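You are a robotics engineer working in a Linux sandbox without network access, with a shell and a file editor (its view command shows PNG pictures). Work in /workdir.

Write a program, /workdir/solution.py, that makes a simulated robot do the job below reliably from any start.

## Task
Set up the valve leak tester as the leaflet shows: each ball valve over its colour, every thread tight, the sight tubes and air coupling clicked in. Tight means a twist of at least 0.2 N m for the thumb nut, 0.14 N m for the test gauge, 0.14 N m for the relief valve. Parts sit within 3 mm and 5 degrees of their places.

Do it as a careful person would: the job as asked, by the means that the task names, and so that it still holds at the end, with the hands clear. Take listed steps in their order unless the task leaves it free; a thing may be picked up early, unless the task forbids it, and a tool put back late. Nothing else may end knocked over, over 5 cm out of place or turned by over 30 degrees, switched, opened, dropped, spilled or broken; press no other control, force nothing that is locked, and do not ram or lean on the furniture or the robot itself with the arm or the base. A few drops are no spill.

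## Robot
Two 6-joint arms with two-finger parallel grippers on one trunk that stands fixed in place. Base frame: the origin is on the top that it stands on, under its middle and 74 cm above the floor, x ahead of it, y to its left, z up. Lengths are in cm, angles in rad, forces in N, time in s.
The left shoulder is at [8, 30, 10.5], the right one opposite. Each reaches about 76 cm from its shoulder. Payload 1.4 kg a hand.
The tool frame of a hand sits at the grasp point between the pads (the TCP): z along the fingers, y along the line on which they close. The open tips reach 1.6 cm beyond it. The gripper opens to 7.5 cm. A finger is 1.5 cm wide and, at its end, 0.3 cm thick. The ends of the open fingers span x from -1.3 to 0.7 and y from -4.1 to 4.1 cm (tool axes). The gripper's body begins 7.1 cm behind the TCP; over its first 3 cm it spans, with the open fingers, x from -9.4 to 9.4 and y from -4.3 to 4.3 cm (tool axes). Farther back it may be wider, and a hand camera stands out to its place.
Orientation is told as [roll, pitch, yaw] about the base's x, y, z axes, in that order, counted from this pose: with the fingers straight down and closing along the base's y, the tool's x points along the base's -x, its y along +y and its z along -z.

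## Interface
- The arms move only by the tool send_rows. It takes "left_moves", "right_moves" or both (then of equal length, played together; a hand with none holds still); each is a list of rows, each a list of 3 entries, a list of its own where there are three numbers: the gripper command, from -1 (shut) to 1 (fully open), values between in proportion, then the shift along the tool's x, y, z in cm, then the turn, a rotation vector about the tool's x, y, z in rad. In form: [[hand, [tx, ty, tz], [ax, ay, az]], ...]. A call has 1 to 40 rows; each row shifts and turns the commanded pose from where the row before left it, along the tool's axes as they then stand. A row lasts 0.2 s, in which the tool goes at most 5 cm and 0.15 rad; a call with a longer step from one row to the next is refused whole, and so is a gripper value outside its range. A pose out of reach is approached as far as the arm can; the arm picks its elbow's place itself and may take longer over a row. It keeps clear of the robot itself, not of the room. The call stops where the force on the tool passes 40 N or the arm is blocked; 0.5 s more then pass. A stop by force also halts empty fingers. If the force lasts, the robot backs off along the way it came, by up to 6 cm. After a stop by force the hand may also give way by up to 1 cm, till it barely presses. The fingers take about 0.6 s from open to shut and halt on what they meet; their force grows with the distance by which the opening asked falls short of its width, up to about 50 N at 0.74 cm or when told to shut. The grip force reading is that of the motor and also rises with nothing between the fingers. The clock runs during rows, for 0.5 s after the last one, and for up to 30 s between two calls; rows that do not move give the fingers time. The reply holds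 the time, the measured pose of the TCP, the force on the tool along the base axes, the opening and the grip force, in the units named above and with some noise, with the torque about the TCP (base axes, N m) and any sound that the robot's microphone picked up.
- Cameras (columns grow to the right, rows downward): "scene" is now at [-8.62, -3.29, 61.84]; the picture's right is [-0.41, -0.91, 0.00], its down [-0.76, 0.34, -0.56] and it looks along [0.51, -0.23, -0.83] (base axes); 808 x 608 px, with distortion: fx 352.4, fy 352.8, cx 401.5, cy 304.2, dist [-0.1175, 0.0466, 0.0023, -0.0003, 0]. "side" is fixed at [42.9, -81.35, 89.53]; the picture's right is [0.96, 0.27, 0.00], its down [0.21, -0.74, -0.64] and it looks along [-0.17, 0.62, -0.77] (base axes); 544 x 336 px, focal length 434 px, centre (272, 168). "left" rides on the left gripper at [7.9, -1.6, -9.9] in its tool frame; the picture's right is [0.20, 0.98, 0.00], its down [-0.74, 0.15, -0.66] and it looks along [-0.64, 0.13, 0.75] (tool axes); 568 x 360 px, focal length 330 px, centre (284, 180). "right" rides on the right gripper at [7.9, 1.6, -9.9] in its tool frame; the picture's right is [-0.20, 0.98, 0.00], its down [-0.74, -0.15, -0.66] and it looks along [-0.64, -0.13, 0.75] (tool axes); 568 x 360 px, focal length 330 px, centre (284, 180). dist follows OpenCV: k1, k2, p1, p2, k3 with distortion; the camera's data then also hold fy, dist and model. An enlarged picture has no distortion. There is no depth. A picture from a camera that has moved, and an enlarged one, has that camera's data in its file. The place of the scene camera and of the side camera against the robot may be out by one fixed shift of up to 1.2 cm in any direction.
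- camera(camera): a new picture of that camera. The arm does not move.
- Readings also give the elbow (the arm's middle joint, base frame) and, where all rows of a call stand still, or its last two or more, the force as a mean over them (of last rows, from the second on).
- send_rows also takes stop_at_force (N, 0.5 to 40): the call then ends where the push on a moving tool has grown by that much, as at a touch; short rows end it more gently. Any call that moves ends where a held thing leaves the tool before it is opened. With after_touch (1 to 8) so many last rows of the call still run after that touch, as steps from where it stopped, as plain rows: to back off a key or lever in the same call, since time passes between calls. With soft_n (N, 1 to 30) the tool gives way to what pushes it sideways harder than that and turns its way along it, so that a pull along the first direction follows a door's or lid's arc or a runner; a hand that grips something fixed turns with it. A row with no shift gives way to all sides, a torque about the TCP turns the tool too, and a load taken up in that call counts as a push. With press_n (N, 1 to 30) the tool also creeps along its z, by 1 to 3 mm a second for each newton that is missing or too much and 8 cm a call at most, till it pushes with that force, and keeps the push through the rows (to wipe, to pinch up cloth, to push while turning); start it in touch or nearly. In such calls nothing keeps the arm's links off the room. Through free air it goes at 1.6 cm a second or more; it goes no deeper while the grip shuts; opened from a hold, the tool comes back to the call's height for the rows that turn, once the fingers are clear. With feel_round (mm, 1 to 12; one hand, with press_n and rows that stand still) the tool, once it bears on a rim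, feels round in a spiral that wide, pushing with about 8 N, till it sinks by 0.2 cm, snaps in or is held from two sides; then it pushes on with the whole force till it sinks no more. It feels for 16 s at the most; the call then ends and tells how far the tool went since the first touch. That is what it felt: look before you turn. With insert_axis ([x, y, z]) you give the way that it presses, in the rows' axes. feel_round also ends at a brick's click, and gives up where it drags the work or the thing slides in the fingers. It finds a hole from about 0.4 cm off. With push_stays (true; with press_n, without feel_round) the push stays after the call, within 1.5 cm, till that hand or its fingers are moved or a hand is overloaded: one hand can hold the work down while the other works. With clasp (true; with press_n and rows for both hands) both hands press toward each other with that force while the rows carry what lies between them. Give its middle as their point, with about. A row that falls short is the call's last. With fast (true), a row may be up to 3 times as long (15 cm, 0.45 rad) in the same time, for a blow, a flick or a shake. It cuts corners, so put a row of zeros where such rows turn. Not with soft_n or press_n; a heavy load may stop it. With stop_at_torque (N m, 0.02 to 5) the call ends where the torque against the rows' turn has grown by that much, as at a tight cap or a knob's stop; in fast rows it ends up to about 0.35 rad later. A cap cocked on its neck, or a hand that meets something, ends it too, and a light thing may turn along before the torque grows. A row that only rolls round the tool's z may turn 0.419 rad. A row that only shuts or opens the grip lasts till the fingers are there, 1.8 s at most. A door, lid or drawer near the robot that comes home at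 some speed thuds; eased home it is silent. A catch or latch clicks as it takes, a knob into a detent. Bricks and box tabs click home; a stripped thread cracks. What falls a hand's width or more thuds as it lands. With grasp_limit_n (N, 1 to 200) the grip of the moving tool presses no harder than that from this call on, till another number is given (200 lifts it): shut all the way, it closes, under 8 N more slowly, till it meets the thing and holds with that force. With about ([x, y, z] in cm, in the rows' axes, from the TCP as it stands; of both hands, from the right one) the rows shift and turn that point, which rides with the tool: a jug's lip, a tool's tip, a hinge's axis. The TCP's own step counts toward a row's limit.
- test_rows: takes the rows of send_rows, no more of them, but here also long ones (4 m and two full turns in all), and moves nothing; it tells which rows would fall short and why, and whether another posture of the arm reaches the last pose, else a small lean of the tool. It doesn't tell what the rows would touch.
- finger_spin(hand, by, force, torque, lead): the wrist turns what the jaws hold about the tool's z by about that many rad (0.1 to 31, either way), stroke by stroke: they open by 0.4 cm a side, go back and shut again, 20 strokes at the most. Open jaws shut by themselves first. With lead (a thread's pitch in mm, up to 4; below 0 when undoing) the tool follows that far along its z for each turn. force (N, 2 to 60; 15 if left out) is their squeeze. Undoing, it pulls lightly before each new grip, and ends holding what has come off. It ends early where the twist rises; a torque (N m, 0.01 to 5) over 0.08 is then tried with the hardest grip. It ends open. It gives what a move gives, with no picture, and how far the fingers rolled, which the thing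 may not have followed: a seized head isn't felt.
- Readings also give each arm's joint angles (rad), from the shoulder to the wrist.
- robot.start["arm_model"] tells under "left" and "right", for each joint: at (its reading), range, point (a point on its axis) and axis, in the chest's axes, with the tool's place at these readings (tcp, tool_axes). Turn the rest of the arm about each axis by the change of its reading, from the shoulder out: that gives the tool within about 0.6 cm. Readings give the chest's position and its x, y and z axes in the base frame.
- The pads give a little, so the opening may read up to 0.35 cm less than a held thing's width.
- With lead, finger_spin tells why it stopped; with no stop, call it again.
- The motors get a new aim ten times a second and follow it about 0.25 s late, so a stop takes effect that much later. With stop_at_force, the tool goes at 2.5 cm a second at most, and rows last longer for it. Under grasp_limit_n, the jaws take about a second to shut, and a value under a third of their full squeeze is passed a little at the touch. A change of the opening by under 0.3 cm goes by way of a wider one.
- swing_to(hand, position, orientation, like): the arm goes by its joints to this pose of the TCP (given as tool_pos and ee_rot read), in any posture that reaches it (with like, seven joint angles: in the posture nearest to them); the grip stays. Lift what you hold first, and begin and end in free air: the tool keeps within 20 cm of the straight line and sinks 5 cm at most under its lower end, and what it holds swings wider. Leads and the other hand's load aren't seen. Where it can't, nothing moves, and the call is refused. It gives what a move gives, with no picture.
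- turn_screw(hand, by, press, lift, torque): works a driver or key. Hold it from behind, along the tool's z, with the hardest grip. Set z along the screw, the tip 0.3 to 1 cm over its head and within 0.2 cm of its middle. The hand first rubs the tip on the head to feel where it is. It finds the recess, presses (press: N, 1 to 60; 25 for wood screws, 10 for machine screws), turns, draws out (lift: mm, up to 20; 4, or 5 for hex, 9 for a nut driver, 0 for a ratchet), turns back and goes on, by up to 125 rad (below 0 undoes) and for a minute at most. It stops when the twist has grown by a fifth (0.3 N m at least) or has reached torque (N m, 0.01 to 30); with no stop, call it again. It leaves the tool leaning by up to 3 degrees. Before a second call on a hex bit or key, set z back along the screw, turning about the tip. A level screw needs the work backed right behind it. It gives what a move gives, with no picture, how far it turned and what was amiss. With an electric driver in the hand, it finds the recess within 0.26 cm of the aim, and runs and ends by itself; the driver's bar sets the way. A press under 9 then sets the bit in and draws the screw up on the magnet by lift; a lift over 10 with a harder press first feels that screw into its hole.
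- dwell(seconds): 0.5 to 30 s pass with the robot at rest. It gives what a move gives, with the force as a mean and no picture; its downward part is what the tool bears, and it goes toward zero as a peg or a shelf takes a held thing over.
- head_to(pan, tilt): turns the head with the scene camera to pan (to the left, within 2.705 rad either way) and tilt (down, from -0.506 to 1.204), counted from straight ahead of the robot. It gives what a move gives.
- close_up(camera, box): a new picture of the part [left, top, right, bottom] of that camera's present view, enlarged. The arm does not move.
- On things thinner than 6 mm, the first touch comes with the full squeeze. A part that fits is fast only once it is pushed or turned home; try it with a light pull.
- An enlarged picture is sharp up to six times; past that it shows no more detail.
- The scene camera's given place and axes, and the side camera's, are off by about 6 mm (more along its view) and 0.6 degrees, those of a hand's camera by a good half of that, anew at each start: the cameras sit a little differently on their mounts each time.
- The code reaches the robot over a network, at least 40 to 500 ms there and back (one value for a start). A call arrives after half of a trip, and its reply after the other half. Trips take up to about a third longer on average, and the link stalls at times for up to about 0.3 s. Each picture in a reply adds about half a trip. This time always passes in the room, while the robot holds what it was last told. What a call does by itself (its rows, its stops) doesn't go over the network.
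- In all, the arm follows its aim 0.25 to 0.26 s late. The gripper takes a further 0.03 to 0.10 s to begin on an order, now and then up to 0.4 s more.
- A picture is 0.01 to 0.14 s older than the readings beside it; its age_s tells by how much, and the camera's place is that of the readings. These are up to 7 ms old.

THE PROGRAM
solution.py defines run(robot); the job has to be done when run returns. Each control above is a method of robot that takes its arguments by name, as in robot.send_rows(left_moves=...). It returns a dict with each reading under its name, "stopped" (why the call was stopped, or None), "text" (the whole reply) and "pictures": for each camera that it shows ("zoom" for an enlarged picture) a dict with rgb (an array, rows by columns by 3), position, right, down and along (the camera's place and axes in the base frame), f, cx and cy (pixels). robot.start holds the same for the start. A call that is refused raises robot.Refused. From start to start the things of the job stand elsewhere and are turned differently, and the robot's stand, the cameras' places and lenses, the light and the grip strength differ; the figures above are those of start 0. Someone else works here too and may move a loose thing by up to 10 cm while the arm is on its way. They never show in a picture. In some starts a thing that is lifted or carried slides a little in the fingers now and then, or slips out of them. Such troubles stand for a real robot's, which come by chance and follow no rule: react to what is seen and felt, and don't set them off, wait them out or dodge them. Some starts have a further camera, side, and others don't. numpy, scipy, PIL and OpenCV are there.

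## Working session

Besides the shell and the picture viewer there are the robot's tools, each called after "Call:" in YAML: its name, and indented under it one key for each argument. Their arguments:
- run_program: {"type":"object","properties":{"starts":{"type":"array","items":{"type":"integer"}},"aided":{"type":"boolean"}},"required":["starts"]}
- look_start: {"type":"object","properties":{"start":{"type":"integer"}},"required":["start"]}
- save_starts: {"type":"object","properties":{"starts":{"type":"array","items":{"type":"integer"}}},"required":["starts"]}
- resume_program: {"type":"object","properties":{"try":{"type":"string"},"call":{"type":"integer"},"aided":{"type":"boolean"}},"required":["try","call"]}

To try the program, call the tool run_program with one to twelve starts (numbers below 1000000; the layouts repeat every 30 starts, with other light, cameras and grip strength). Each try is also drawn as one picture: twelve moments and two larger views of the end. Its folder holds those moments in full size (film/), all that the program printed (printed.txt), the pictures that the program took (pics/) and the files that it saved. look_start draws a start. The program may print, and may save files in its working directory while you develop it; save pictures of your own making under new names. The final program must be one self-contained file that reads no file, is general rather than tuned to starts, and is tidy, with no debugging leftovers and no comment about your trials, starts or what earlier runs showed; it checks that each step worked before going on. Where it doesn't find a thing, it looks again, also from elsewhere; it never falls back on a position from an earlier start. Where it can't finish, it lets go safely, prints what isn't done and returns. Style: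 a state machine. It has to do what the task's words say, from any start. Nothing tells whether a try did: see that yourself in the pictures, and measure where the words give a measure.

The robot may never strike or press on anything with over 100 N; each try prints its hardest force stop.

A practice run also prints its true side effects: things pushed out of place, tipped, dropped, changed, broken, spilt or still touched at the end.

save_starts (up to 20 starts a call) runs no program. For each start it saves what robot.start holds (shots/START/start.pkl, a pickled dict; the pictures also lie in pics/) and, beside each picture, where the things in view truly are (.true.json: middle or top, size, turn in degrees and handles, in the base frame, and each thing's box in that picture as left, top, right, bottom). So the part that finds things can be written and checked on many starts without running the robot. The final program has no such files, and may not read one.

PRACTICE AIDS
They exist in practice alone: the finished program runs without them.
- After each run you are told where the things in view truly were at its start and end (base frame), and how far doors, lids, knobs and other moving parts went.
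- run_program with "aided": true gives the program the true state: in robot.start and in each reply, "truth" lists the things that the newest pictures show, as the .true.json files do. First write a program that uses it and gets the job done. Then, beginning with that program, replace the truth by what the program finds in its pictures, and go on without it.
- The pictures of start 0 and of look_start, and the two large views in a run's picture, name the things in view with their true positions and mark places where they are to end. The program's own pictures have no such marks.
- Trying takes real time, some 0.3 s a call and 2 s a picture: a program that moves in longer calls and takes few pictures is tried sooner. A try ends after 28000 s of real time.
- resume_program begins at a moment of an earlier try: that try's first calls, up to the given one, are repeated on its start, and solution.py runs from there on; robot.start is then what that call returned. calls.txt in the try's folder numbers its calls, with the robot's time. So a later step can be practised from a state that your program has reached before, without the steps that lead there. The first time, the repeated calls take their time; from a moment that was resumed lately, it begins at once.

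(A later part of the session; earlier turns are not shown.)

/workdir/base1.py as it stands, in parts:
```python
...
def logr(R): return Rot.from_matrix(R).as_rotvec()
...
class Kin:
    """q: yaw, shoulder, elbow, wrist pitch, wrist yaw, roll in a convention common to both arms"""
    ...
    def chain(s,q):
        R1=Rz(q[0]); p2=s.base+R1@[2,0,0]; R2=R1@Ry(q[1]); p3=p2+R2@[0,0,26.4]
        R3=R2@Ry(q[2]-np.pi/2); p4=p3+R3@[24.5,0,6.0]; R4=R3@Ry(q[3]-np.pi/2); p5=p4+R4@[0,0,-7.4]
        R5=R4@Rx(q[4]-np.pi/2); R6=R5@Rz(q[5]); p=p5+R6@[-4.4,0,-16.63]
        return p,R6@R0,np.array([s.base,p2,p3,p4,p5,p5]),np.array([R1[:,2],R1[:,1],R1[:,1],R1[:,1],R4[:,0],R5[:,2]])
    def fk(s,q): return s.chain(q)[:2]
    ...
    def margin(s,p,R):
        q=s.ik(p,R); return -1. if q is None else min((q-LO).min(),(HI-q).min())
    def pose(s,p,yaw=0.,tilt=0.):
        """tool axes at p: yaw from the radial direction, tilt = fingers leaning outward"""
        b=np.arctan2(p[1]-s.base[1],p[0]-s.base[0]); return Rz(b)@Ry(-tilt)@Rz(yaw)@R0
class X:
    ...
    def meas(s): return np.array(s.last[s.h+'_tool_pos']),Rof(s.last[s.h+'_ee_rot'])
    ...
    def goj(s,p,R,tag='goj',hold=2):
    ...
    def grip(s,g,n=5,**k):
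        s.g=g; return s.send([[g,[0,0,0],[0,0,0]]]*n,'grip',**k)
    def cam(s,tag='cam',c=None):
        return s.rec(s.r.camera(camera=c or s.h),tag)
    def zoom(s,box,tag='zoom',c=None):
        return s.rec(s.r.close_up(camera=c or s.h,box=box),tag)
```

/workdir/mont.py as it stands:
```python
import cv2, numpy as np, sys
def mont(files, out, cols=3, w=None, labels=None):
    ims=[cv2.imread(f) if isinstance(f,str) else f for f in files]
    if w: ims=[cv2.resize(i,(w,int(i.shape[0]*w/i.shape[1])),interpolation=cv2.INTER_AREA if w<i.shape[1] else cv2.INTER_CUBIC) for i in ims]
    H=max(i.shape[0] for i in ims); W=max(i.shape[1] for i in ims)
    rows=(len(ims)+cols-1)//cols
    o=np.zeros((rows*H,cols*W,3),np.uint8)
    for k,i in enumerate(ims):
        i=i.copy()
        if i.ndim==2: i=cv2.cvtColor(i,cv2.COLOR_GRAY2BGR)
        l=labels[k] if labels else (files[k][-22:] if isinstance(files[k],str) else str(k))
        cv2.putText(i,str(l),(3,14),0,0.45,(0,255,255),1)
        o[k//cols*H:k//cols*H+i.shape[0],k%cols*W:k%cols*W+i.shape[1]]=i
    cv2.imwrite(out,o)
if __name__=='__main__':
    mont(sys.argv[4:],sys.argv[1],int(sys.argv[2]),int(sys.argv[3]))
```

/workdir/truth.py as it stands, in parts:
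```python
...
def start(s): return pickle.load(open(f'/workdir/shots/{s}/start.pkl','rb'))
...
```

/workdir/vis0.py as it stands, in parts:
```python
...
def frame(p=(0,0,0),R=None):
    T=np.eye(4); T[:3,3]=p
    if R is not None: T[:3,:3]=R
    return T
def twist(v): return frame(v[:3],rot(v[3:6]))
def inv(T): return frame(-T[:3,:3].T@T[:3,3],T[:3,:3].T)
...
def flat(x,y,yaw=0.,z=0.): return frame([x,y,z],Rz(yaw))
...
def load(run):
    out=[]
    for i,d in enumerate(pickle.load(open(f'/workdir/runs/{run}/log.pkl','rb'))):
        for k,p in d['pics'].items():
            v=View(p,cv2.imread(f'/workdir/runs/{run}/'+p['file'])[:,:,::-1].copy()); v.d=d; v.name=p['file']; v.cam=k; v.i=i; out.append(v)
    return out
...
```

```bash
cd /workdir && cat > cal2.py <<'E'
from vis0 import *
import sys
data=pickle.load(open('tmp/cal1.pkl','rb')); K=Kin('left')
def v6(T): return np.r_[T[:3,3],logr(T[:3,:3])]
def grav(q):
    p,R,P,A=K.chain(q); ms=[(1.3,(P[1]+P[2])/2,2),(1.0,(P[2]+P[3])/2,3),(.45,P[3],4),(.4,P[4],5),(.7,p+R@[-3,0,-9],6)]
    return np.array([sum(np.cross(c-P[j],[0,0,-9.8*m])@A[j] for m,c,k in ms if k>j)/100 for j in range(6)])
feats={'off':lambda q,qe:np.ones(6),'grav':lambda q,qe:grav(q)/5,'qe':lambda q,qe:qe/.01,'lin':lambda q,qe:q-[0,0,1.8,1.3,1.57,0]}
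def run(names,mount=True,show=False):
    F=[np.array([feats[n](q,qe) for n in names]) for q,T,qe in data]
    def res(x,full=False):
        M=flat(26.2+x[0],34.3+x[1],-np.pi/2+x[2],x[3]); X=twist(x[4:10]); W=x[10:].reshape(-1,6); r=[]
        for (q,T,qe),f in zip(data,F):
            r.append(v6(inv(frame(*K.fk(q+(W*f).sum(0)))@X)@M@T))
        r=np.array(r)
        if full: return r
        return np.r_[(r/[.05,.05,.05,.003,.003,.003]).ravel(),x[4:7]/.3,x[7:10]/(.006 if mount else .1),x[10:]/.03]
    s=least_squares(res,np.zeros(10+6*len(names)),loss='soft_l1'); r=res(s.x,True)
    print(names,'rms',np.round(np.sqrt((r**2).mean(0))*[10,10,10,57,57,57],2),'med',np.round(np.median(abs(r),0)*[10,10,10,57,57,57],2)); print('   M',np.round(s.x[:4],3),'X',np.round(s.x[4:10],3),np.round(s.x[10:].reshape(-1,6)*1000).tolist())
    if show: print(np.round(r*[10,10,10,57,57,57],1))
run(['off']); run(['off'],False); run(['off','grav']); run(['off','qe']); run(['off','lin']); run(['off','grav','qe'],show=True); run(['off','grav','qe','lin'])
E
python3 cal2.py
```

```text
['off'] rms [0.95 0.78 1.2  0.4  0.43 0.16] med [0.33 0.47 0.23 0.21 0.29 0.13]
   M [-0.916 -0.564 -0.006  0.23 ] X [ 0.456  0.032 -0.568 -0.002  0.002 -0.   ] [[-0.0, -14.0, 7.0, 13.0, -24.0, 11.0]]
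['off'] rms [0.95 0.78 1.2  0.4  0.43 0.16] med [0.33 0.47 0.24 0.21 0.27 0.13]
   M [-0.915 -0.565 -0.006  0.23 ] X [ 0.456 -0.013 -0.57  -0.002  0.003 -0.01 ] [[-0.0, -14.0, 7.0, 13.0, -24.0, 1.0]]
['off', 'grav'] rms [0.95 0.77 1.25 0.41 0.43 0.16] med [0.35 0.48 0.21 0.16 0.28 0.13]
   M [-0.924 -0.567 -0.007  0.151] X [ 0.453  0.031 -0.509 -0.002  0.003 -0.   ] [[0.0, -16.0, 10.0, 12.0, -24.0, 11.0], [-0.0, 2.0, -2.0, 14.0, -5.0, 0.0]]
['off', 'qe'] rms [0.86 0.68 1.25 0.4  0.39 0.09] med [0.37 0.49 0.3  0.14 0.24 0.04]
   M [-0.788 -0.592 -0.006  0.426] X [ 0.427 -0.001 -0.307 -0.001  0.001 -0.   ] [[0.0, -8.0, -16.0, 32.0, -23.0, 11.0], [4.0, -1.0, -0.0, 3.0, -7.0, 1.0]]
['off', 'lin'] rms [0.89 0.82 1.24 0.41 0.43 0.13] med [0.39 0.5  0.18 0.15 0.27 0.09]
   M [-0.942 -0.572 -0.007  0.364] X [ 0.462  0.033 -0.267 -0.002  0.002 -0.   ] [[0.0, -13.0, -12.0, 31.0, -24.0, 11.0], [1.0, 9.0, 8.0, -19.0, -18.0, -2.0]]
['off', 'grav', 'qe'] rms [0.86 0.68 1.25 0.4  0.38 0.09] med [0.39 0.49 0.3  0.14 0.24 0.04]
   M [-0.794 -0.594 -0.006  0.376] X [ 0.426 -0.002 -0.241 -0.001  0.001 -0.   ] [[0.0, -9.0, -5.0, 33.0, -23.0, 11.0], [-0.0, 1.0, -11.0, 14.0, -1.0, 0.0], [4.0, -1.0, -0.0, 3.0, -6.0, 1.0]]
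[[ 0.2 -0.2 -0.2  0.1 -0.3  0. ]
 [-0.9 -0.5 -0.2  0.   0.1 -0.1]
 [-0.7 -0.2  0.2  0.2  0.1 -0. ]
 [-0.  -0.8  0.1  0.1 -0.   0. ]
 [-0.5 -0.4 -0.3  0.1  0.2  0. ]
 [ 0.1  0.4 -0.2  0.1 -0.   0.1]
 [ 0.  -0.2 -0.  -0.  -0.1  0. ]
 [-0.1  0.7 -0.4  0.5  0.3  0.1]
 [-1.3 -0.   0.3 -0.   0.1 -0. ]
 [ 0.1  1.1 -0.   0.3  0.3 -0. ]
 [-0.1 -0.  -0.2 -0.2  0.1  0.1]
 [-0.9 -0.4  0.7 -0.4 -0.   0. ]
 [ 0.5  0.9  0.6 -0.  -0.6 -0.1]
 [ 0.3  0.8  0.4 -0.  -0.7 -0. ]
 [-0.2  0.5  0.1 -0.   0.  -0. ]
 [ 0.1  0.7  0.8  0.2 -0.4 -0. ]
 [ 0.4 -0.9  0.9  0.1  0.2 -0.2]
 [-0.2  0.3 -0.2 -0.2  0.4 -0. ]
 [ 1.5  0.   1.1 -0.3 -0.8  0.1]
 [ 0.4 -0.2 -1.4 -0.2  0.3  0.2]
 [-0.5 -0.9 -0.  -0.3  0.2 -0.1]
 [ 1.7 -1.7 -5.4 -1.6 -0.3 -0.1]
 [ 2.6  0.5 -0.5  0.1 -1.   0.1]]
['off', 'grav', 'qe', 'lin'] rms [0.82 0.71 1.25 0.4  0.38 0.07] med [0.36 0.41 0.23 0.14 0.25 0.05]
   M [-0.863 -0.592 -0.007  0.362] X [ 0.432  0.002 -0.171 -0.001  0.001 -0.   ] [[-0.0, -8.0, -12.0, 36.0, -23.0, 11.0], [0.0, -2.0, -6.0, 19.0, -2.0, -0.0], [5.0, -1.0, -0.0, 3.0, -6.0, 0.0], [4.0, 10.0, 6.0, -3.0, -0.0, -1.0]]
```

```bash
cd /workdir && cat base1.py > solution.py; cat >> solution.py <<'E'
def run(robot):
    T=robot.start['truth']
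    get=lambda n:[np.array(t['centre']) for t in T if t['name']==n]
    h='left' if get('clamp plate')[0][1]>15 else 'right'
    x=X(robot,h); K=x.K
    def at(p,yaw=0,tilt=0,tag='go'):
        p=np.array(p,float); x.goj(p,K.pose(p,yaw,tilt),tag,hold=0)
    def look(t,back,z,yaw=0,tilt=0,size=9,c=None):
        t=np.array(t,float); R=K.pose(t,yaw,0); p=t+R[:,0]*back; p[2]=z
        while K.margin(p,K.pose(p,yaw,tilt))<.03: tilt+=.05
        at(p,yaw,tilt); r=x.cam(); zoomat(r['pictures'][h],t,size,h)
    def zoomat(pic,t,size,c):
        d=t-pic['position']; zz=d@pic['along']; u=pic['cx']+pic['f']*(d@pic['right'])/zz; v=pic['cy']+pic['f']*(d@pic['down'])/zz; s=size*pic['f']/zz/2
        H,W=pic['rgb'].shape[:2]
        x.zoom([int(max(0,u-s)),int(max(0,v-s)),int(min(W,u+s)),int(min(H,v+s))],c=c)
    vs=np.mean(get('ball valve'),0); ts=np.mean(get('sight tube'),0); g=get('test gauge')[0]; pl=get('clamp plate')[0]
    u=(pl-K.base)*[1,1,0]; u/=np.linalg.norm(u)
    at(K.base*[1,1,0]+u*19+[0,0,13]); x.cam()
    look(vs,2,10); r=x.cam(c='scene')
    sc=r['pictures']['scene']
    zoomat(sc,pl-u*12,34,'scene')
    look(get('thumb nut')[0],0,7,size=5)
    at(K.base*[1,1,0]+u*22+[0,0,14])
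    look(ts,3,13,size=12)
    for o in (.33,-.28,-.68,-1):
        x.grip(o,2); x.cam()
    x.zoom([220,90,340,200])
    x.grip(1,2)
    look(g,1,10,size=12)
    zoomat(sc,x.meas()[0]+[0,0,5],22,'scene')
E
```

```text
(no output)
```

Call:
run_program:
  starts: [2,3,6,7]
  aided: true

```text
start 2: the program ran to its end; ended at 32 s after 28 calls; force stops 0; side effects: none; picture: runs/006_start2/film.png
truly, at the start (base frame, cm): ball valve middle [25.4, 60.1, 2.3], turned -175.0 degrees; ball valve middle [29.5, 65.1, 2.3], turned -175.0 degrees; ball valve middle [30.4, 56.0, 2.3], turned -175.0 degrees; ball valve middle [25.0, 64.7, 2.3], turned -175.0 degrees; ball valve middle [30.0, 60.6, 2.3], turned -175.0 degrees; ball valve middle [25.8, 55.5, 2.3], turned -175.0 degrees; clamp plate middle [41.6, 34.9, 1.8], turned -100.0 degrees; thumb nut middle [36.5, 60.8, 0.8], turned -161.0 degrees; sight tube middle [14.7, 14.3, 3.8], turned -159.0 degrees; sight tube middle [16.3, 10.1, 3.8], turned -159.0 degrees; sight tube middle [18.0, 5.8, 3.8], turned -159.0 degrees; sight tube middle [18.9, 16.0, 3.8], turned -159.0 degrees; sight tube middle [20.6, 11.7, 3.8], turned -159.0 degrees; sight tube middle [22.3, 7.5, 3.8], turned -159.0 degrees; test gauge middle [40.8, 7.7, 2.6], turned -58.0 degrees; relief valve middle [38.2, 11.9, 2.7], turned -58.0 degrees
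truly, at the end (base frame, cm): ball valve middle [25.4, 60.1, 2.3], turned -175.0 degrees; ball valve middle [29.5, 65.1, 2.3], turned -175.0 degrees; ball valve middle [30.4, 56.0, 2.3], turned -175.0 degrees; ball valve middle [25.0, 64.7, 2.3], turned -175.0 degrees; ball valve middle [30.0, 60.6, 2.3], turned -175.0 degrees; ball valve middle [25.8, 55.5, 2.3], turned -175.0 degrees; clamp plate middle [41.6, 34.9, 1.8], turned -100.0 degrees; thumb nut middle [43.1, 56.8, 0.8], turned -148.0 degrees; thumb nut middle [36.5, 60.8, 0.8], turned -161.0 degrees; sight tube middle [14.7, 14.3, 3.8], turned -159.0 degrees; sight tube middle [16.3, 10.1, 3.8], turned -159.0 degrees; sight tube middle [18.0, 5.8, 3.8], turned -159.0 degrees; sight tube middle [18.9, 16.0, 3.8], turned -159.0 degrees; sight tube middle [20.6, 11.7, 3.8], turned -159.0 degrees; sight tube middle [22.3, 7.5, 3.8], turned -159.0 degrees; test gauge middle [40.8, 7.7, 2.6], turned -58.0 degrees
0 go t 2.5 cmd [24.82 32.59 13.  ] err [ 0.22 -0.08 -0.14] qe [-3 12 -4 -1 -5 -2] q [ 0.134 -0.133  1.936  1.346  1.566 -0.002] F [2.1, -0.7, 2.1] M [0.02, 0.03, 0.01] o 7.49 0.1  
2 go t 5.9 cmd [26.52 58.71 10.  ] err [ 0.01 -0.37  0.3 ] qe [ -6 -14   7   5   2   0] q [0.944 0.478 1.316 1.346 1.573 0.   ] F [-0.1, -1.6, -1.9] M [0.0, 0.03, -0.01] o 7.49 0.0  
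7 go t 9.3 cmd [36.5 60.8  7. ] err [-0.34 -0.05  0.5 ] qe [  4 -22  18  -1   2   0] q [0.794 0.808 0.883 1.395 1.573 0.   ] F [-3.7, -3.0, -1.6] M [0.0, 0.0, 0.01] o 7.49 0.1  
10 go t 13.5 cmd [27.79 33.   14.  ] err [0.18 0.09 0.1 ] qe [  4   7 -12   5  -4   0] q [ 0.141 -0.023  1.784  1.381  1.567  0.   ] F [2.0, 2.3, 2.2] M [0.0, 0.03, -0.03] o 7.49 0.0  
11 go t 17.6 cmd [16.83 13.41 13.  ] err [-0.01 -0.06 -0.02] qe [ 7  9 -5  4 -9  0] q [-0.986 -0.105  1.908  1.347  1.562  0.   ] F [1.0, -1.7, 0.8] M [-0.02, 0.01, -0.01] o 7.49 0.2  
14 grip t 19.6 cmd [16.83 13.41 13.  ] err [-0.09 -0.06 -0.06] qe [ 3  8 -4  4 -9 -2] q [-0.99  -0.106  1.909  1.347  1.562 -0.002] F [1.3, -0.7, 0.5] M [-0.01, 0.05, 0.0] o 4.99 0.1  
16 grip t 21.3 cmd [16.83 13.41 13.  ] err [-0.08 -0.05 -0.03] qe [  3   4  -2   3 -11   0] q [-0.99  -0.11   1.911  1.346  1.56   0.   ] F [1.9, -2.2, 1.4] M [-0.04, 0.03, 0.02] o 2.69 0.0  
18 grip t 22.9 cmd [16.83 13.41 13.  ] err [-0.06 -0.03 -0.04] qe [ 3  4 -2  3 -9  0] q [-0.99  -0.11   1.911  1.346  1.562  0.   ] F [1.1, -1.0, 1.6] M [-0.01, 0.03, -0.06] o 1.22 0.1  
20 grip t 24.5 cmd [16.83 13.41 13.  ] err [-0.05 -0.02 -0.05] qe [ 3  4 -2  3 -7  0] q [-0.99  -0.11   1.911  1.346  1.564  0.   ] F [2.0, -1.5, 1.8] M [-0.01, 0.06, 0.0] o 0.0 45.9  
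23 grip t 26.7 cmd [16.83 13.41 13.  ] err [-0.06 -0.02 -0.05] qe [ 0  4 -2  3 -4  2] q [-0.993 -0.11   1.911  1.346  1.567  0.002] F [0.9, -0.5, 0.6] M [-0.02, 0.02, -0.02] o 7.46 0.0  
24 go t 30.4 cmd [39.96  8.24 10.  ] err [-0.1  -0.06  0.22] qe [-2 -7  2 -1  2 -2] q [-0.572  0.735  0.909  1.492  1.573 -0.002] F [-4.4, 2.9, -1.9] M [0.02, -0.01, 0.06] o 7.46 0.2

start 3: the program ran to its end; ended at 46 s after 28 calls; force stops 0; side effects: none; picture: runs/006_start3/film.png
truly, at the start (base frame, cm): ball valve middle [7.8, 58.0, 2.3], turned -164.0 degrees; ball valve middle [10.9, 63.7, 2.3], turned -164.0 degrees; ball valve middle [13.5, 54.8, 2.3], turned -164.0 degrees; ball valve middle [6.5, 62.4, 2.3], turned -164.0 degrees; ball valve middle [12.2, 59.3, 2.3], turned -164.0 degrees; ball valve middle [9.1, 53.5, 2.3], turned -164.0 degrees; clamp plate middle [32.8, 31.4, 1.8], turned -101.0 degrees; thumb nut middle [31.3, 64.9, 0.8], turned 141.0 degrees; thumb nut middle [34.1, 53.0, 0.8], turned -171.0 degrees; sight tube middle [13.0, 8.1, 3.8], turned 156.0 degrees; sight tube middle [11.1, 3.9, 3.8], turned 156.0 degrees; sight tube middle [9.3, -0.3, 3.8], turned 156.0 degrees; sight tube middle [17.2, 6.2, 3.8], turned 156.0 degrees; sight tube middle [15.4, 2.0, 3.8], turned 156.0 degrees; sight tube middle [13.5, -2.2, 3.8], turned 156.0 degrees; test gauge middle [32.5, 7.1, 2.6], turned -83.0 degrees
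truly, at the end (base frame, cm): ball valve middle [7.8, 58.0, 2.3], turned -164.0 degrees; ball valve middle [10.9, 63.7, 2.3], turned -164.0 degrees; ball valve middle [13.5, 54.8, 2.3], turned -164.0 degrees; ball valve middle [6.5, 62.4, 2.3], turned -164.0 degrees; ball valve middle [12.2, 59.3, 2.3], turned -164.0 degrees; ball valve middle [9.1, 53.5, 2.3], turned -164.0 degrees; clamp plate middle [32.8, 31.4, 1.8], turned -101.0 degrees; thumb nut middle [31.3, 64.9, 0.8], turned 141.0 degrees; thumb nut middle [34.1, 53.0, 0.8], turned -171.0 degrees; sight tube middle [13.0, 8.1, 3.8], turned 156.0 degrees; sight tube middle [11.1, 3.9, 3.8], turned 156.0 degrees; sight tube middle [9.3, -0.3, 3.8], turned 156.0 degrees; sight tube middle [17.2, 6.2, 3.8], turned 156.0 degrees; sight tube middle [15.4, 2.0, 3.8], turned 156.0 degrees; sight tube middle [13.5, -2.2, 3.8], turned 156.0 degrees; test gauge middle [32.5, 7.1, 2.6], turned -83.0 degrees
0 go t 2.6 cmd [24.97 30.99 13.  ] err [ 0.26 -0.04  0.05] qe [  0  18 -15   6  -5   0] q [ 0.052 -0.127  1.925  1.353  1.566  0.   ] F [3.9, -0.5, 2.0] M [-0.03, -0.03, 0.04] o 7.5 0.1  
2 go t 8.5 cmd [ 9.72 56.64 10.  ] err [-0.09 -0.49  0.13] qe [ -6 -13  11   9   9   2] q [1.426 0.147 1.763 1.239 1.58  0.002] F [-0.2, -4.1, -2.0] M [-0.02, 0.06, 0.01] o 7.5 0.0  
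7 go t 15.6 cmd [31.3 64.9  7. ] err [-0.03 -0.27  0.39] qe [ -5 -21  23  -6   2   3] q [0.939 0.874 0.778 1.485 1.573 0.003] F [-4.2, -5.8, -2.5] M [-0.01, -0.03, -0.04] o 7.5 0.1  
10 go t 21.2 cmd [27.97 31.15 14.  ] err [ 0.05  0.03 -0.14] qe [ 6 11 -4  3 -5 -9] q [ 0.058 -0.019  1.792  1.379  1.566 -0.009] F [3.3, 1.4, 1.1] M [-0.03, 0.07, -0.08] o 7.5 0.0  
11 go t 26.3 cmd [12.47  5.85 13.  ] err [-0.09  0.55  0.07] qe [  5 -18  18   5  -7  -2] q [-1.304  0.065  1.737  1.344  1.564 -0.002] F [0.3, 2.8, -1.5] M [0.03, 0.04, -0.04] o 7.5 0.0  
14 grip t 29.3 cmd [12.47  5.85 13.  ] err [-0.13  0.48  0.04] qe [  3 -15  16   5  -7  -2] q [-1.306  0.068  1.735  1.344  1.564 -0.002] F [0.6, 3.6, -0.2] M [0.0, 0.05, -0.03] o 5.01 0.1  
16 grip t 31.6 cmd [12.47  5.85 13.  ] err [-0.13  0.46  0.04] qe [  3 -15  16   5  -7  -2] q [-1.306  0.068  1.735  1.344  1.564 -0.002] F [0.1, 3.0, -1.0] M [0.01, 0.01, -0.03] o 2.69 0.1  
18 grip t 34.0 cmd [12.47  5.85 13.  ] err [-0.13  0.45  0.05] qe [  3 -15  14   5  -7  -2] q [-1.306  0.068  1.733  1.344  1.564 -0.002] F [-1.1, 2.8, -1.0] M [0.02, 0.01, -0.04] o 1.2 0.0  
20 grip t 36.6 cmd [12.47  5.85 13.  ] err [-0.14  0.31  0.04] qe [ 0 -8  9  5 -2  2] q [-1.309  0.075  1.728  1.344  1.569  0.002] F [-1.0, 1.8, -1.4] M [0.02, 0.02, 0.02] o 0.0 41.1  
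23 grip t 40.0 cmd [12.47  5.85 13.  ] err [-0.12  0.27  0.04] qe [ 0 -8  9  3 -4  2] q [-1.309  0.075  1.728  1.342  1.567  0.002] F [-0.9, 2.7, -0.6] M [0.01, -0.01, -0.01] o 7.5 0.1  
24 go t 43.0 cmd [31.74  7.75 10.  ] err [-0.57  0.11  0.18] qe [ -8 -17  17   3   2   5] q [-0.721  0.421  1.405  1.319  1.573  0.005] F [-4.2, 3.5, -1.5] M [0.01, 0.0, -0.03] o 7.5 0.1

start 6: the program ran to its end; ended at 28 s after 28 calls; force stops 0; side effects: none; picture: runs/006_start6/film.png
truly, at the start (base frame, cm): ball valve middle [10.1, -15.5, 2.3], turned -106.0 degrees; ball valve middle [7.0, -9.7, 2.3], turned -106.0 degrees; ball valve middle [15.9, -12.4, 2.3], turned -106.0 degrees; ball valve middle [5.7, -14.2, 2.3], turned -106.0 degrees; ball valve middle [11.5, -11.1, 2.3], turned -106.0 degrees; ball valve middle [14.6, -16.8, 2.3], turned -106.0 degrees; clamp plate middle [42.5, -3.4, 1.8], turned -31.0 degrees; thumb nut middle [17.6, 13.9, 0.8], turned -141.0 degrees; thumb nut middle [15.2, 4.9, 0.8], turned -156.0 degrees; sight tube middle [39.6, -31.0, 3.8], turned -169.0 degrees; sight tube middle [40.5, -35.5, 3.8], turned -169.0 degrees; sight tube middle [41.3, -40.0, 3.8], turned -169.0 degrees; sight tube middle [44.1, -30.1, 3.8], turned -169.0 degrees; sight tube middle [45.0, -34.6, 3.8], turned -169.0 degrees; sight tube middle [45.8, -39.1, 3.8], turned -169.0 degrees; test gauge middle [61.4, -24.3, 2.6], turned -39.0 degrees
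truly, at the end (base frame, cm): ball valve middle [10.1, -15.5, 2.3], turned -106.0 degrees; ball valve middle [7.0, -9.7, 2.3], turned -106.0 degrees; ball valve middle [15.9, -12.4, 2.3], turned -106.0 degrees; ball valve middle [5.7, -14.2, 2.3], turned -106.0 degrees; ball valve middle [11.5, -11.1, 2.3], turned -106.0 degrees; ball valve middle [14.6, -16.8, 2.3], turned -106.0 degrees; clamp plate middle [42.5, -3.4, 1.8], turned -31.0 degrees; thumb nut middle [17.6, 13.9, 0.8], turned -141.0 degrees; thumb nut middle [15.2, 4.9, 0.8], turned -156.0 degrees; sight tube middle [39.6, -31.0, 3.8], turned -169.0 degrees; sight tube middle [40.5, -35.5, 3.8], turned -169.0 degrees; sight tube middle [41.3, -40.0, 3.8], turned -169.0 degrees; sight tube middle [44.1, -30.1, 3.8], turned -169.0 degrees; sight tube middle [45.0, -34.6, 3.8], turned -169.0 degrees; sight tube middle [45.8, -39.1, 3.8], turned -169.0 degrees; test gauge middle [61.4, -24.3, 2.6], turned -39.0 degrees
0 go t 2.6 cmd [ 21.36 -18.81  13.  ] err [0.15 0.19 0.14] qe [ -5  16 -17   9   7  -9] q [ 0.625 -0.129  1.923  1.356  1.578 -0.009] F [1.7, 0.5, 1.0] M [0.0, 0.05, 0.03] o 7.49 0.1  
2 go t 5.3 cmd [ 10.25 -15.21  10.  ] err [-0.15 -0.07  0.06] qe [  1   0  -2   7   4 -10] q [ 1.292 -0.283  2.164  1.265  1.575 -0.01 ] F [2.2, 2.9, 0.9] M [-0.05, 0.01, 0.0] o 7.49 0.1  
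7 go t 10.8 cmd [17.6 13.9  7. ] err [ 0.1  -0.33  0.41] qe [ -5 -26  30 -11   4   2] q [1.307 0.864 0.782 1.389 1.575 0.002] F [-0.3, -2.8, -0.8] M [-0.05, 0.02, 0.03] o 7.49 0.0  
10 go t 14.7 cmd [ 23.78 -17.04  14.  ] err [ 0.24  0.24 -0.08] qe [  4  25 -19   8   0   5] q [ 0.634 -0.005  1.777  1.384  1.571  0.005] F [2.1, 2.1, 2.1] M [-0.06, 0.06, 0.02] o 7.49 0.1  
11 go t 17.6 cmd [ 39.74 -34.64  13.  ] err [-0.1  -0.04  0.37] qe [ 1 -8 -4  7 -3  5] q [-0.136  0.438  1.253  1.445  1.568  0.005] F [-7.0, 1.3, -3.4] M [0.04, -0.06, 0.09] o 7.49 0.0  
14 grip t 19.1 cmd [ 39.74 -34.64  13.  ] err [-0.05 -0.09  0.38] qe [ 1 -8 -6  5 -3  5] q [-0.136  0.438  1.251  1.443  1.568  0.005] F [-2.0, 0.6, -0.6] M [-0.05, 0.0, 0.02] o 4.99 0.0  
16 grip t 20.4 cmd [ 39.74 -34.64  13.  ] err [-0.03 -0.1   0.38] qe [ 1 -8 -6  5 -3  5] q [-0.136  0.438  1.251  1.443  1.568  0.005] F [-0.9, 0.2, 0.0] M [0.01, 0.01, -0.01] o 2.69 0.0  
18 grip t 21.7 cmd [ 39.74 -34.64  13.  ] err [-0.03 -0.1   0.38] qe [-1 -8 -6  5 -3  5] q [-0.138  0.438  1.251  1.443  1.568  0.005] F [-0.7, 0.6, -0.5] M [-0.03, 0.0, -0.01] o 1.21 0.0  
20 grip t 23.1 cmd [ 39.74 -34.64  13.  ] err [-0.03 -0.11  0.38] qe [-1 -8 -6  5 -3  5] q [-0.138  0.438  1.251  1.443  1.568  0.005] F [-1.6, 1.3, -1.0] M [-0.01, 0.01, 0.0] o 0.0 41.8  
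23 grip t 24.8 cmd [ 39.74 -34.64  13.  ] err [-0.03 -0.1   0.38] qe [-1 -6 -6  5 -3  3] q [-0.138  0.44   1.251  1.443  1.568  0.003] F [-2.3, 0.2, -0.6] M [0.01, 0.01, 0.02] o 7.45 0.1  
24 go t 27.2 cmd [ 60.41 -24.4   10.  ] err [-0.21 -0.21  0.33] qe [ -5 -13  13   2   0  -2] q [ 0.098  0.88   0.684  1.079  1.571 -0.002] F [-9.5, -1.1, -3.1] M [0.04, -0.01, 0.02] o 7.45 0.0

start 7: the program ran to its end; ended at 30 s after 28 calls; force stops 0; side effects: none; picture: runs/006_start7/film.png
truly, at the start (base frame, cm): ball valve middle [7.0, -11.4, 2.3], turned -174.0 degrees; ball valve middle [11.1, -6.4, 2.3], turned -174.0 degrees; ball valve middle [12.1, -15.5, 2.3], turned -174.0 degrees; ball valve middle [6.6, -6.9, 2.3], turned -174.0 degrees; ball valve middle [11.6, -10.9, 2.3], turned -174.0 degrees; ball valve middle [7.5, -16.0, 2.3], turned -174.0 degrees; clamp plate middle [44.3, -2.5, 1.8], turned -53.0 degrees; thumb nut middle [25.3, 14.6, 0.8], turned -161.0 degrees; thumb nut middle [11.6, 7.8, 0.8], turned -156.0 degrees; sight tube middle [34.8, -42.3, 3.8], turned -111.0 degrees; sight tube middle [39.1, -43.9, 3.8], turned -111.0 degrees; sight tube middle [43.4, -45.5, 3.8], turned -111.0 degrees; sight tube middle [36.4, -38.0, 3.8], turned -111.0 degrees; sight tube middle [40.8, -39.6, 3.8], turned -111.0 degrees; sight tube middle [45.1, -41.2, 3.8], turned -111.0 degrees; test gauge middle [48.2, -31.7, 2.6], turned -61.0 degrees
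truly, at the end (base frame, cm): ball valve middle [7.0, -11.4, 2.3], turned -174.0 degrees; ball valve middle [11.1, -6.4, 2.3], turned -174.0 degrees; ball valve middle [12.1, -15.5, 2.3], turned -174.0 degrees; ball valve middle [6.6, -6.9, 2.3], turned -174.0 degrees; ball valve middle [11.6, -10.9, 2.3], turned -174.0 degrees; ball valve middle [7.5, -16.0, 2.3], turned -174.0 degrees; clamp plate middle [44.3, -2.5, 1.8], turned -53.0 degrees; thumb nut middle [25.3, 14.6, 0.8], turned -161.0 degrees; thumb nut middle [11.6, 7.8, 0.8], turned -156.0 degrees; sight tube middle [34.8, -42.3, 3.8], turned -111.0 degrees; sight tube middle [39.1, -43.9, 3.8], turned -111.0 degrees; sight tube middle [43.4, -45.5, 3.8], turned -111.0 degrees; sight tube middle [36.4, -38.0, 3.8], turned -111.0 degrees; sight tube middle [40.8, -39.6, 3.8], turned -111.0 degrees; sight tube middle [45.1, -41.2, 3.8], turned -111.0 degrees; test gauge middle [48.2, -31.7, 2.6], turned -61.0 degrees
0 go t 2.6 cmd [ 21.43 -18.92  13.  ] err [0.18 0.13 0.08] qe [ -2   9 -11   4   4   2] q [ 0.621 -0.136  1.929  1.351  1.575  0.002] F [1.2, -0.1, 2.6] M [-0.02, 0.05, 0.09] o 7.49 0.1  
2 go t 5.9 cmd [  8.97 -13.15  10.  ] err [0.08 0.05 0.02] qe [-5  3 -3  2  2  3] q [ 1.391 -0.211  2.112  1.243  1.573  0.003] F [1.1, 1.9, 2.0] M [0.01, -0.03, 0.04] o 7.49 0.0  
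7 go t 11.8 cmd [25.3 14.6  7. ] err [-0.15 -0.01  0.37] qe [ 2 -7 -3  7  2 -3] q [ 1.164  0.949  0.625  1.365  1.573 -0.003] F [-5.0, -9.6, -2.1] M [0.03, -0.02, -0.06] o 7.49 0.0  
10 go t 16.2 cmd [ 23.87 -17.17  14.  ] err [ 0.38  0.23 -0.1 ] qe [  2   9  -7 -11  -3   3] q [ 0.625 -0.021  1.789  1.365  1.568  0.003] F [2.4, 2.2, 1.9] M [0.02, -0.01, -0.02] o 7.49 0.0  
11 go t 19.7 cmd [ 37.1  -40.77  13.  ] err [ 0.   -0.05  0.21] qe [ 0 -5 -3  0 -2  0] q [-0.333  0.391  1.326  1.417  1.569 -0.   ] F [1.5, -0.2, 1.2] M [0.02, 0.04, 0.05] o 7.49 0.1  
14 grip t 21.4 cmd [ 37.1  -40.77  13.  ] err [-0.01 -0.02  0.2 ] qe [ 0 -3 -4  4 -2  0] q [-0.333  0.393  1.325  1.421  1.569 -0.   ] F [-3.1, 1.0, -1.8] M [-0.01, -0.02, 0.0] o 4.99 0.1  
16 grip t 22.8 cmd [ 37.1  -40.77  13.  ] err [ 0.   -0.    0.19] qe [ 0 -3 -4  4 -2  0] q [-0.333  0.393  1.325  1.421  1.569 -0.   ] F [-0.3, 0.6, -1.2] M [-0.01, -0.03, -0.01] o 2.69 0.1  
18 grip t 24.3 cmd [ 37.1  -40.77  13.  ] err [-0.01 -0.04  0.19] qe [ 0 -3 -4  4 -2  0] q [-0.333  0.393  1.325  1.421  1.569 -0.   ] F [-1.5, 0.6, 0.8] M [-0.03, 0.0, -0.03] o 1.21 0.1  
20 grip t 25.7 cmd [ 37.1  -40.77  13.  ] err [ 0.   -0.02  0.19] qe [ 0 -3 -4  4 -2  0] q [-0.333  0.393  1.325  1.421  1.569 -0.   ] F [-0.7, 1.2, 1.6] M [0.02, 0.0, 0.02] o 0.0 42.4  
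23 grip t 27.6 cmd [ 37.1  -40.77  13.  ] err [ 0.   -0.03  0.19] qe [ 0 -3 -4  4 -2  0] q [-0.333  0.393  1.325  1.421  1.569 -0.   ] F [-0.9, -0.3, 0.0] M [0.0, 0.0, 0.03] o 7.45 0.0  
24 go t 29.4 cmd [ 47.2  -31.66  10.  ] err [-0.37 -0.13  0.37] qe [ -4 -14  10   8   0   9] q [-0.044  0.712  0.937  1.447  1.571  0.009] F [-7.1, 0.1, -2.5] M [0.01, 0.03, 0.03] o 7.45 0.1
```

```bash
cd /workdir; for d in $(ls -d runs/* | tail -4); do echo $d; ls -l --time-style=full-iso $d | awk '{print $7,$9}' | sort | grep -E 'solution|log.pkl|film$' | cut -c1-8,19-| tr '\n' ' '; tail -1 $d/calls.txt; done; d=$(ls -d runs/* | tail -4|head -1);  python3 mont.py tmp/a.png 4 500 $(ls $d/x0*png)
```

```text
runs/006_start2
05:03:53 solution.py 05:05:03 log.pkl 05:05:13 film 28 31.3 s close_up
runs/006_start3
05:03:52 solution.py 05:05:25 log.pkl 05:05:38 film 28 45.2 s close_up
runs/006_start6
05:03:51 solution.py 05:04:54 log.pkl 05:05:06 film 28 27.6 s close_up
runs/006_start7
05:03:53 solution.py 05:05:01 log.pkl 05:05:11 film 28 29.9 s close_up
```

View /workdir/tmp/a.png

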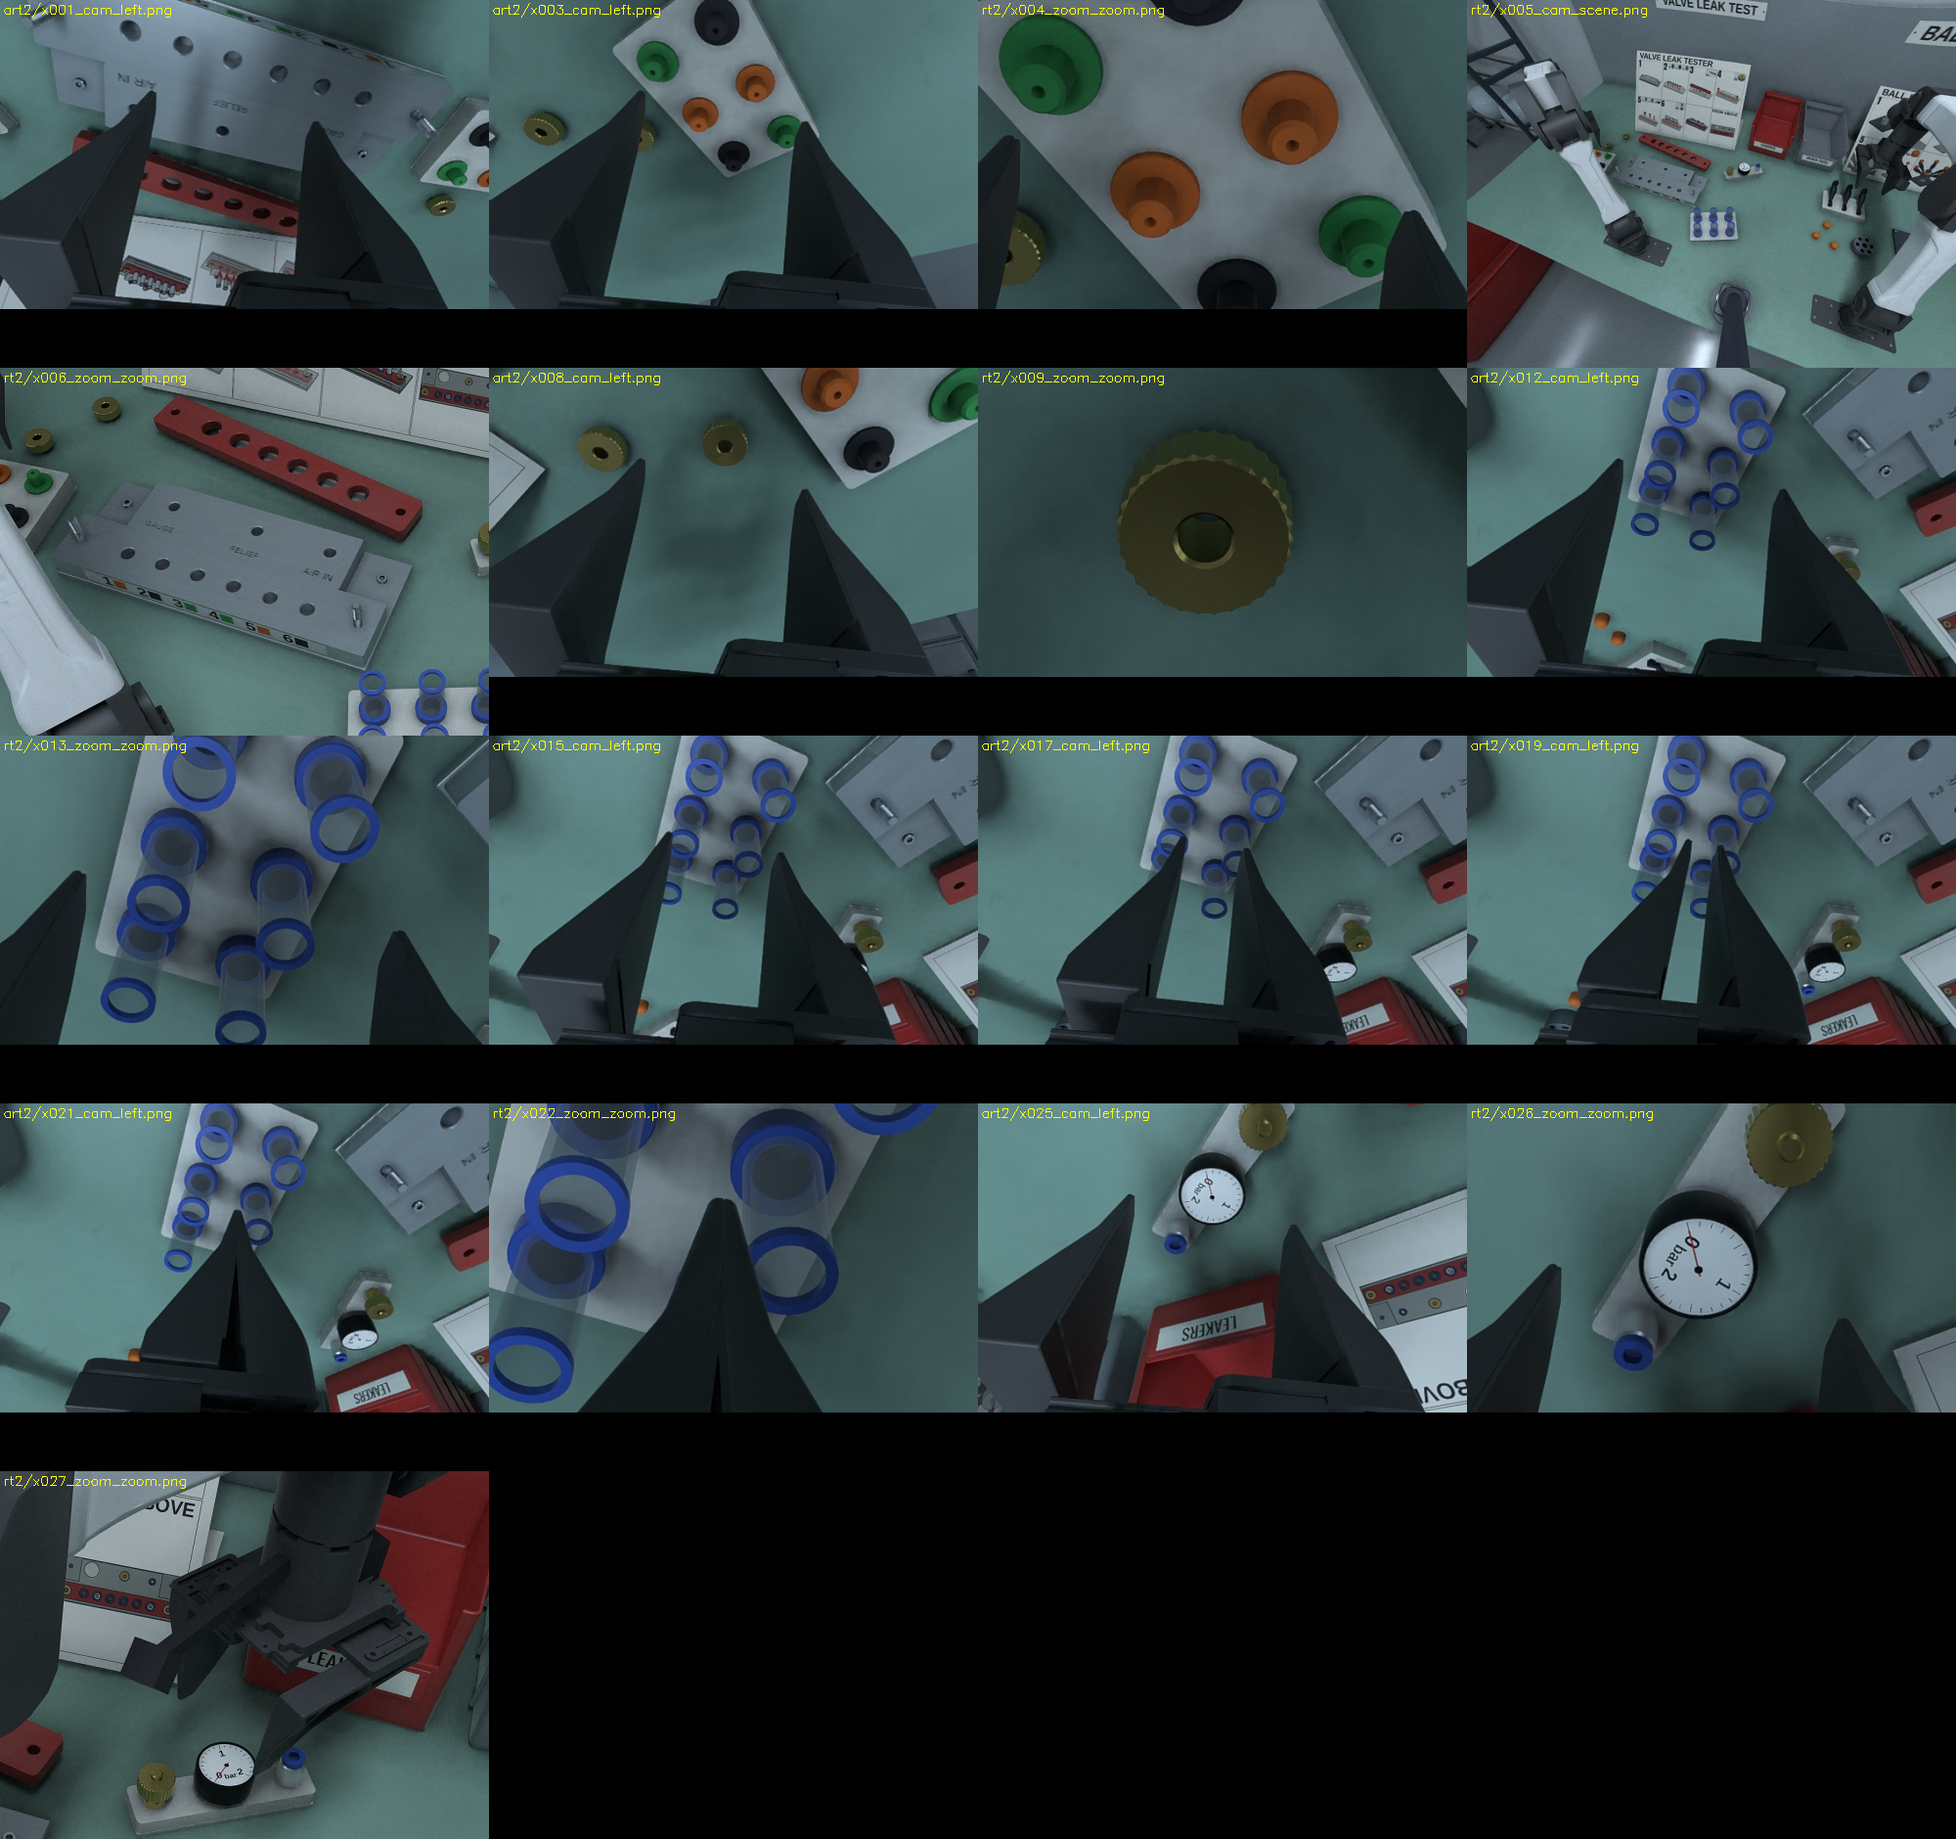

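```bash
cd /workdir && python3 mont.py tmp/a.png 2 808 runs/006_start{2,3,6,7}/x027*; python3 - <<'E'
import cv2
from mont import mont
ims=[cv2.resize((255*(cv2.imread(f'runs/006_start3/{n}_cam_left.png')/255.)**.6).astype('uint8'),None,fx=2,fy=2,interpolation=cv2.INTER_CUBIC) for n in ('x012','x017')]
mont(ims,'tmp/b.png',1)
E
```

```text
(no output)
```

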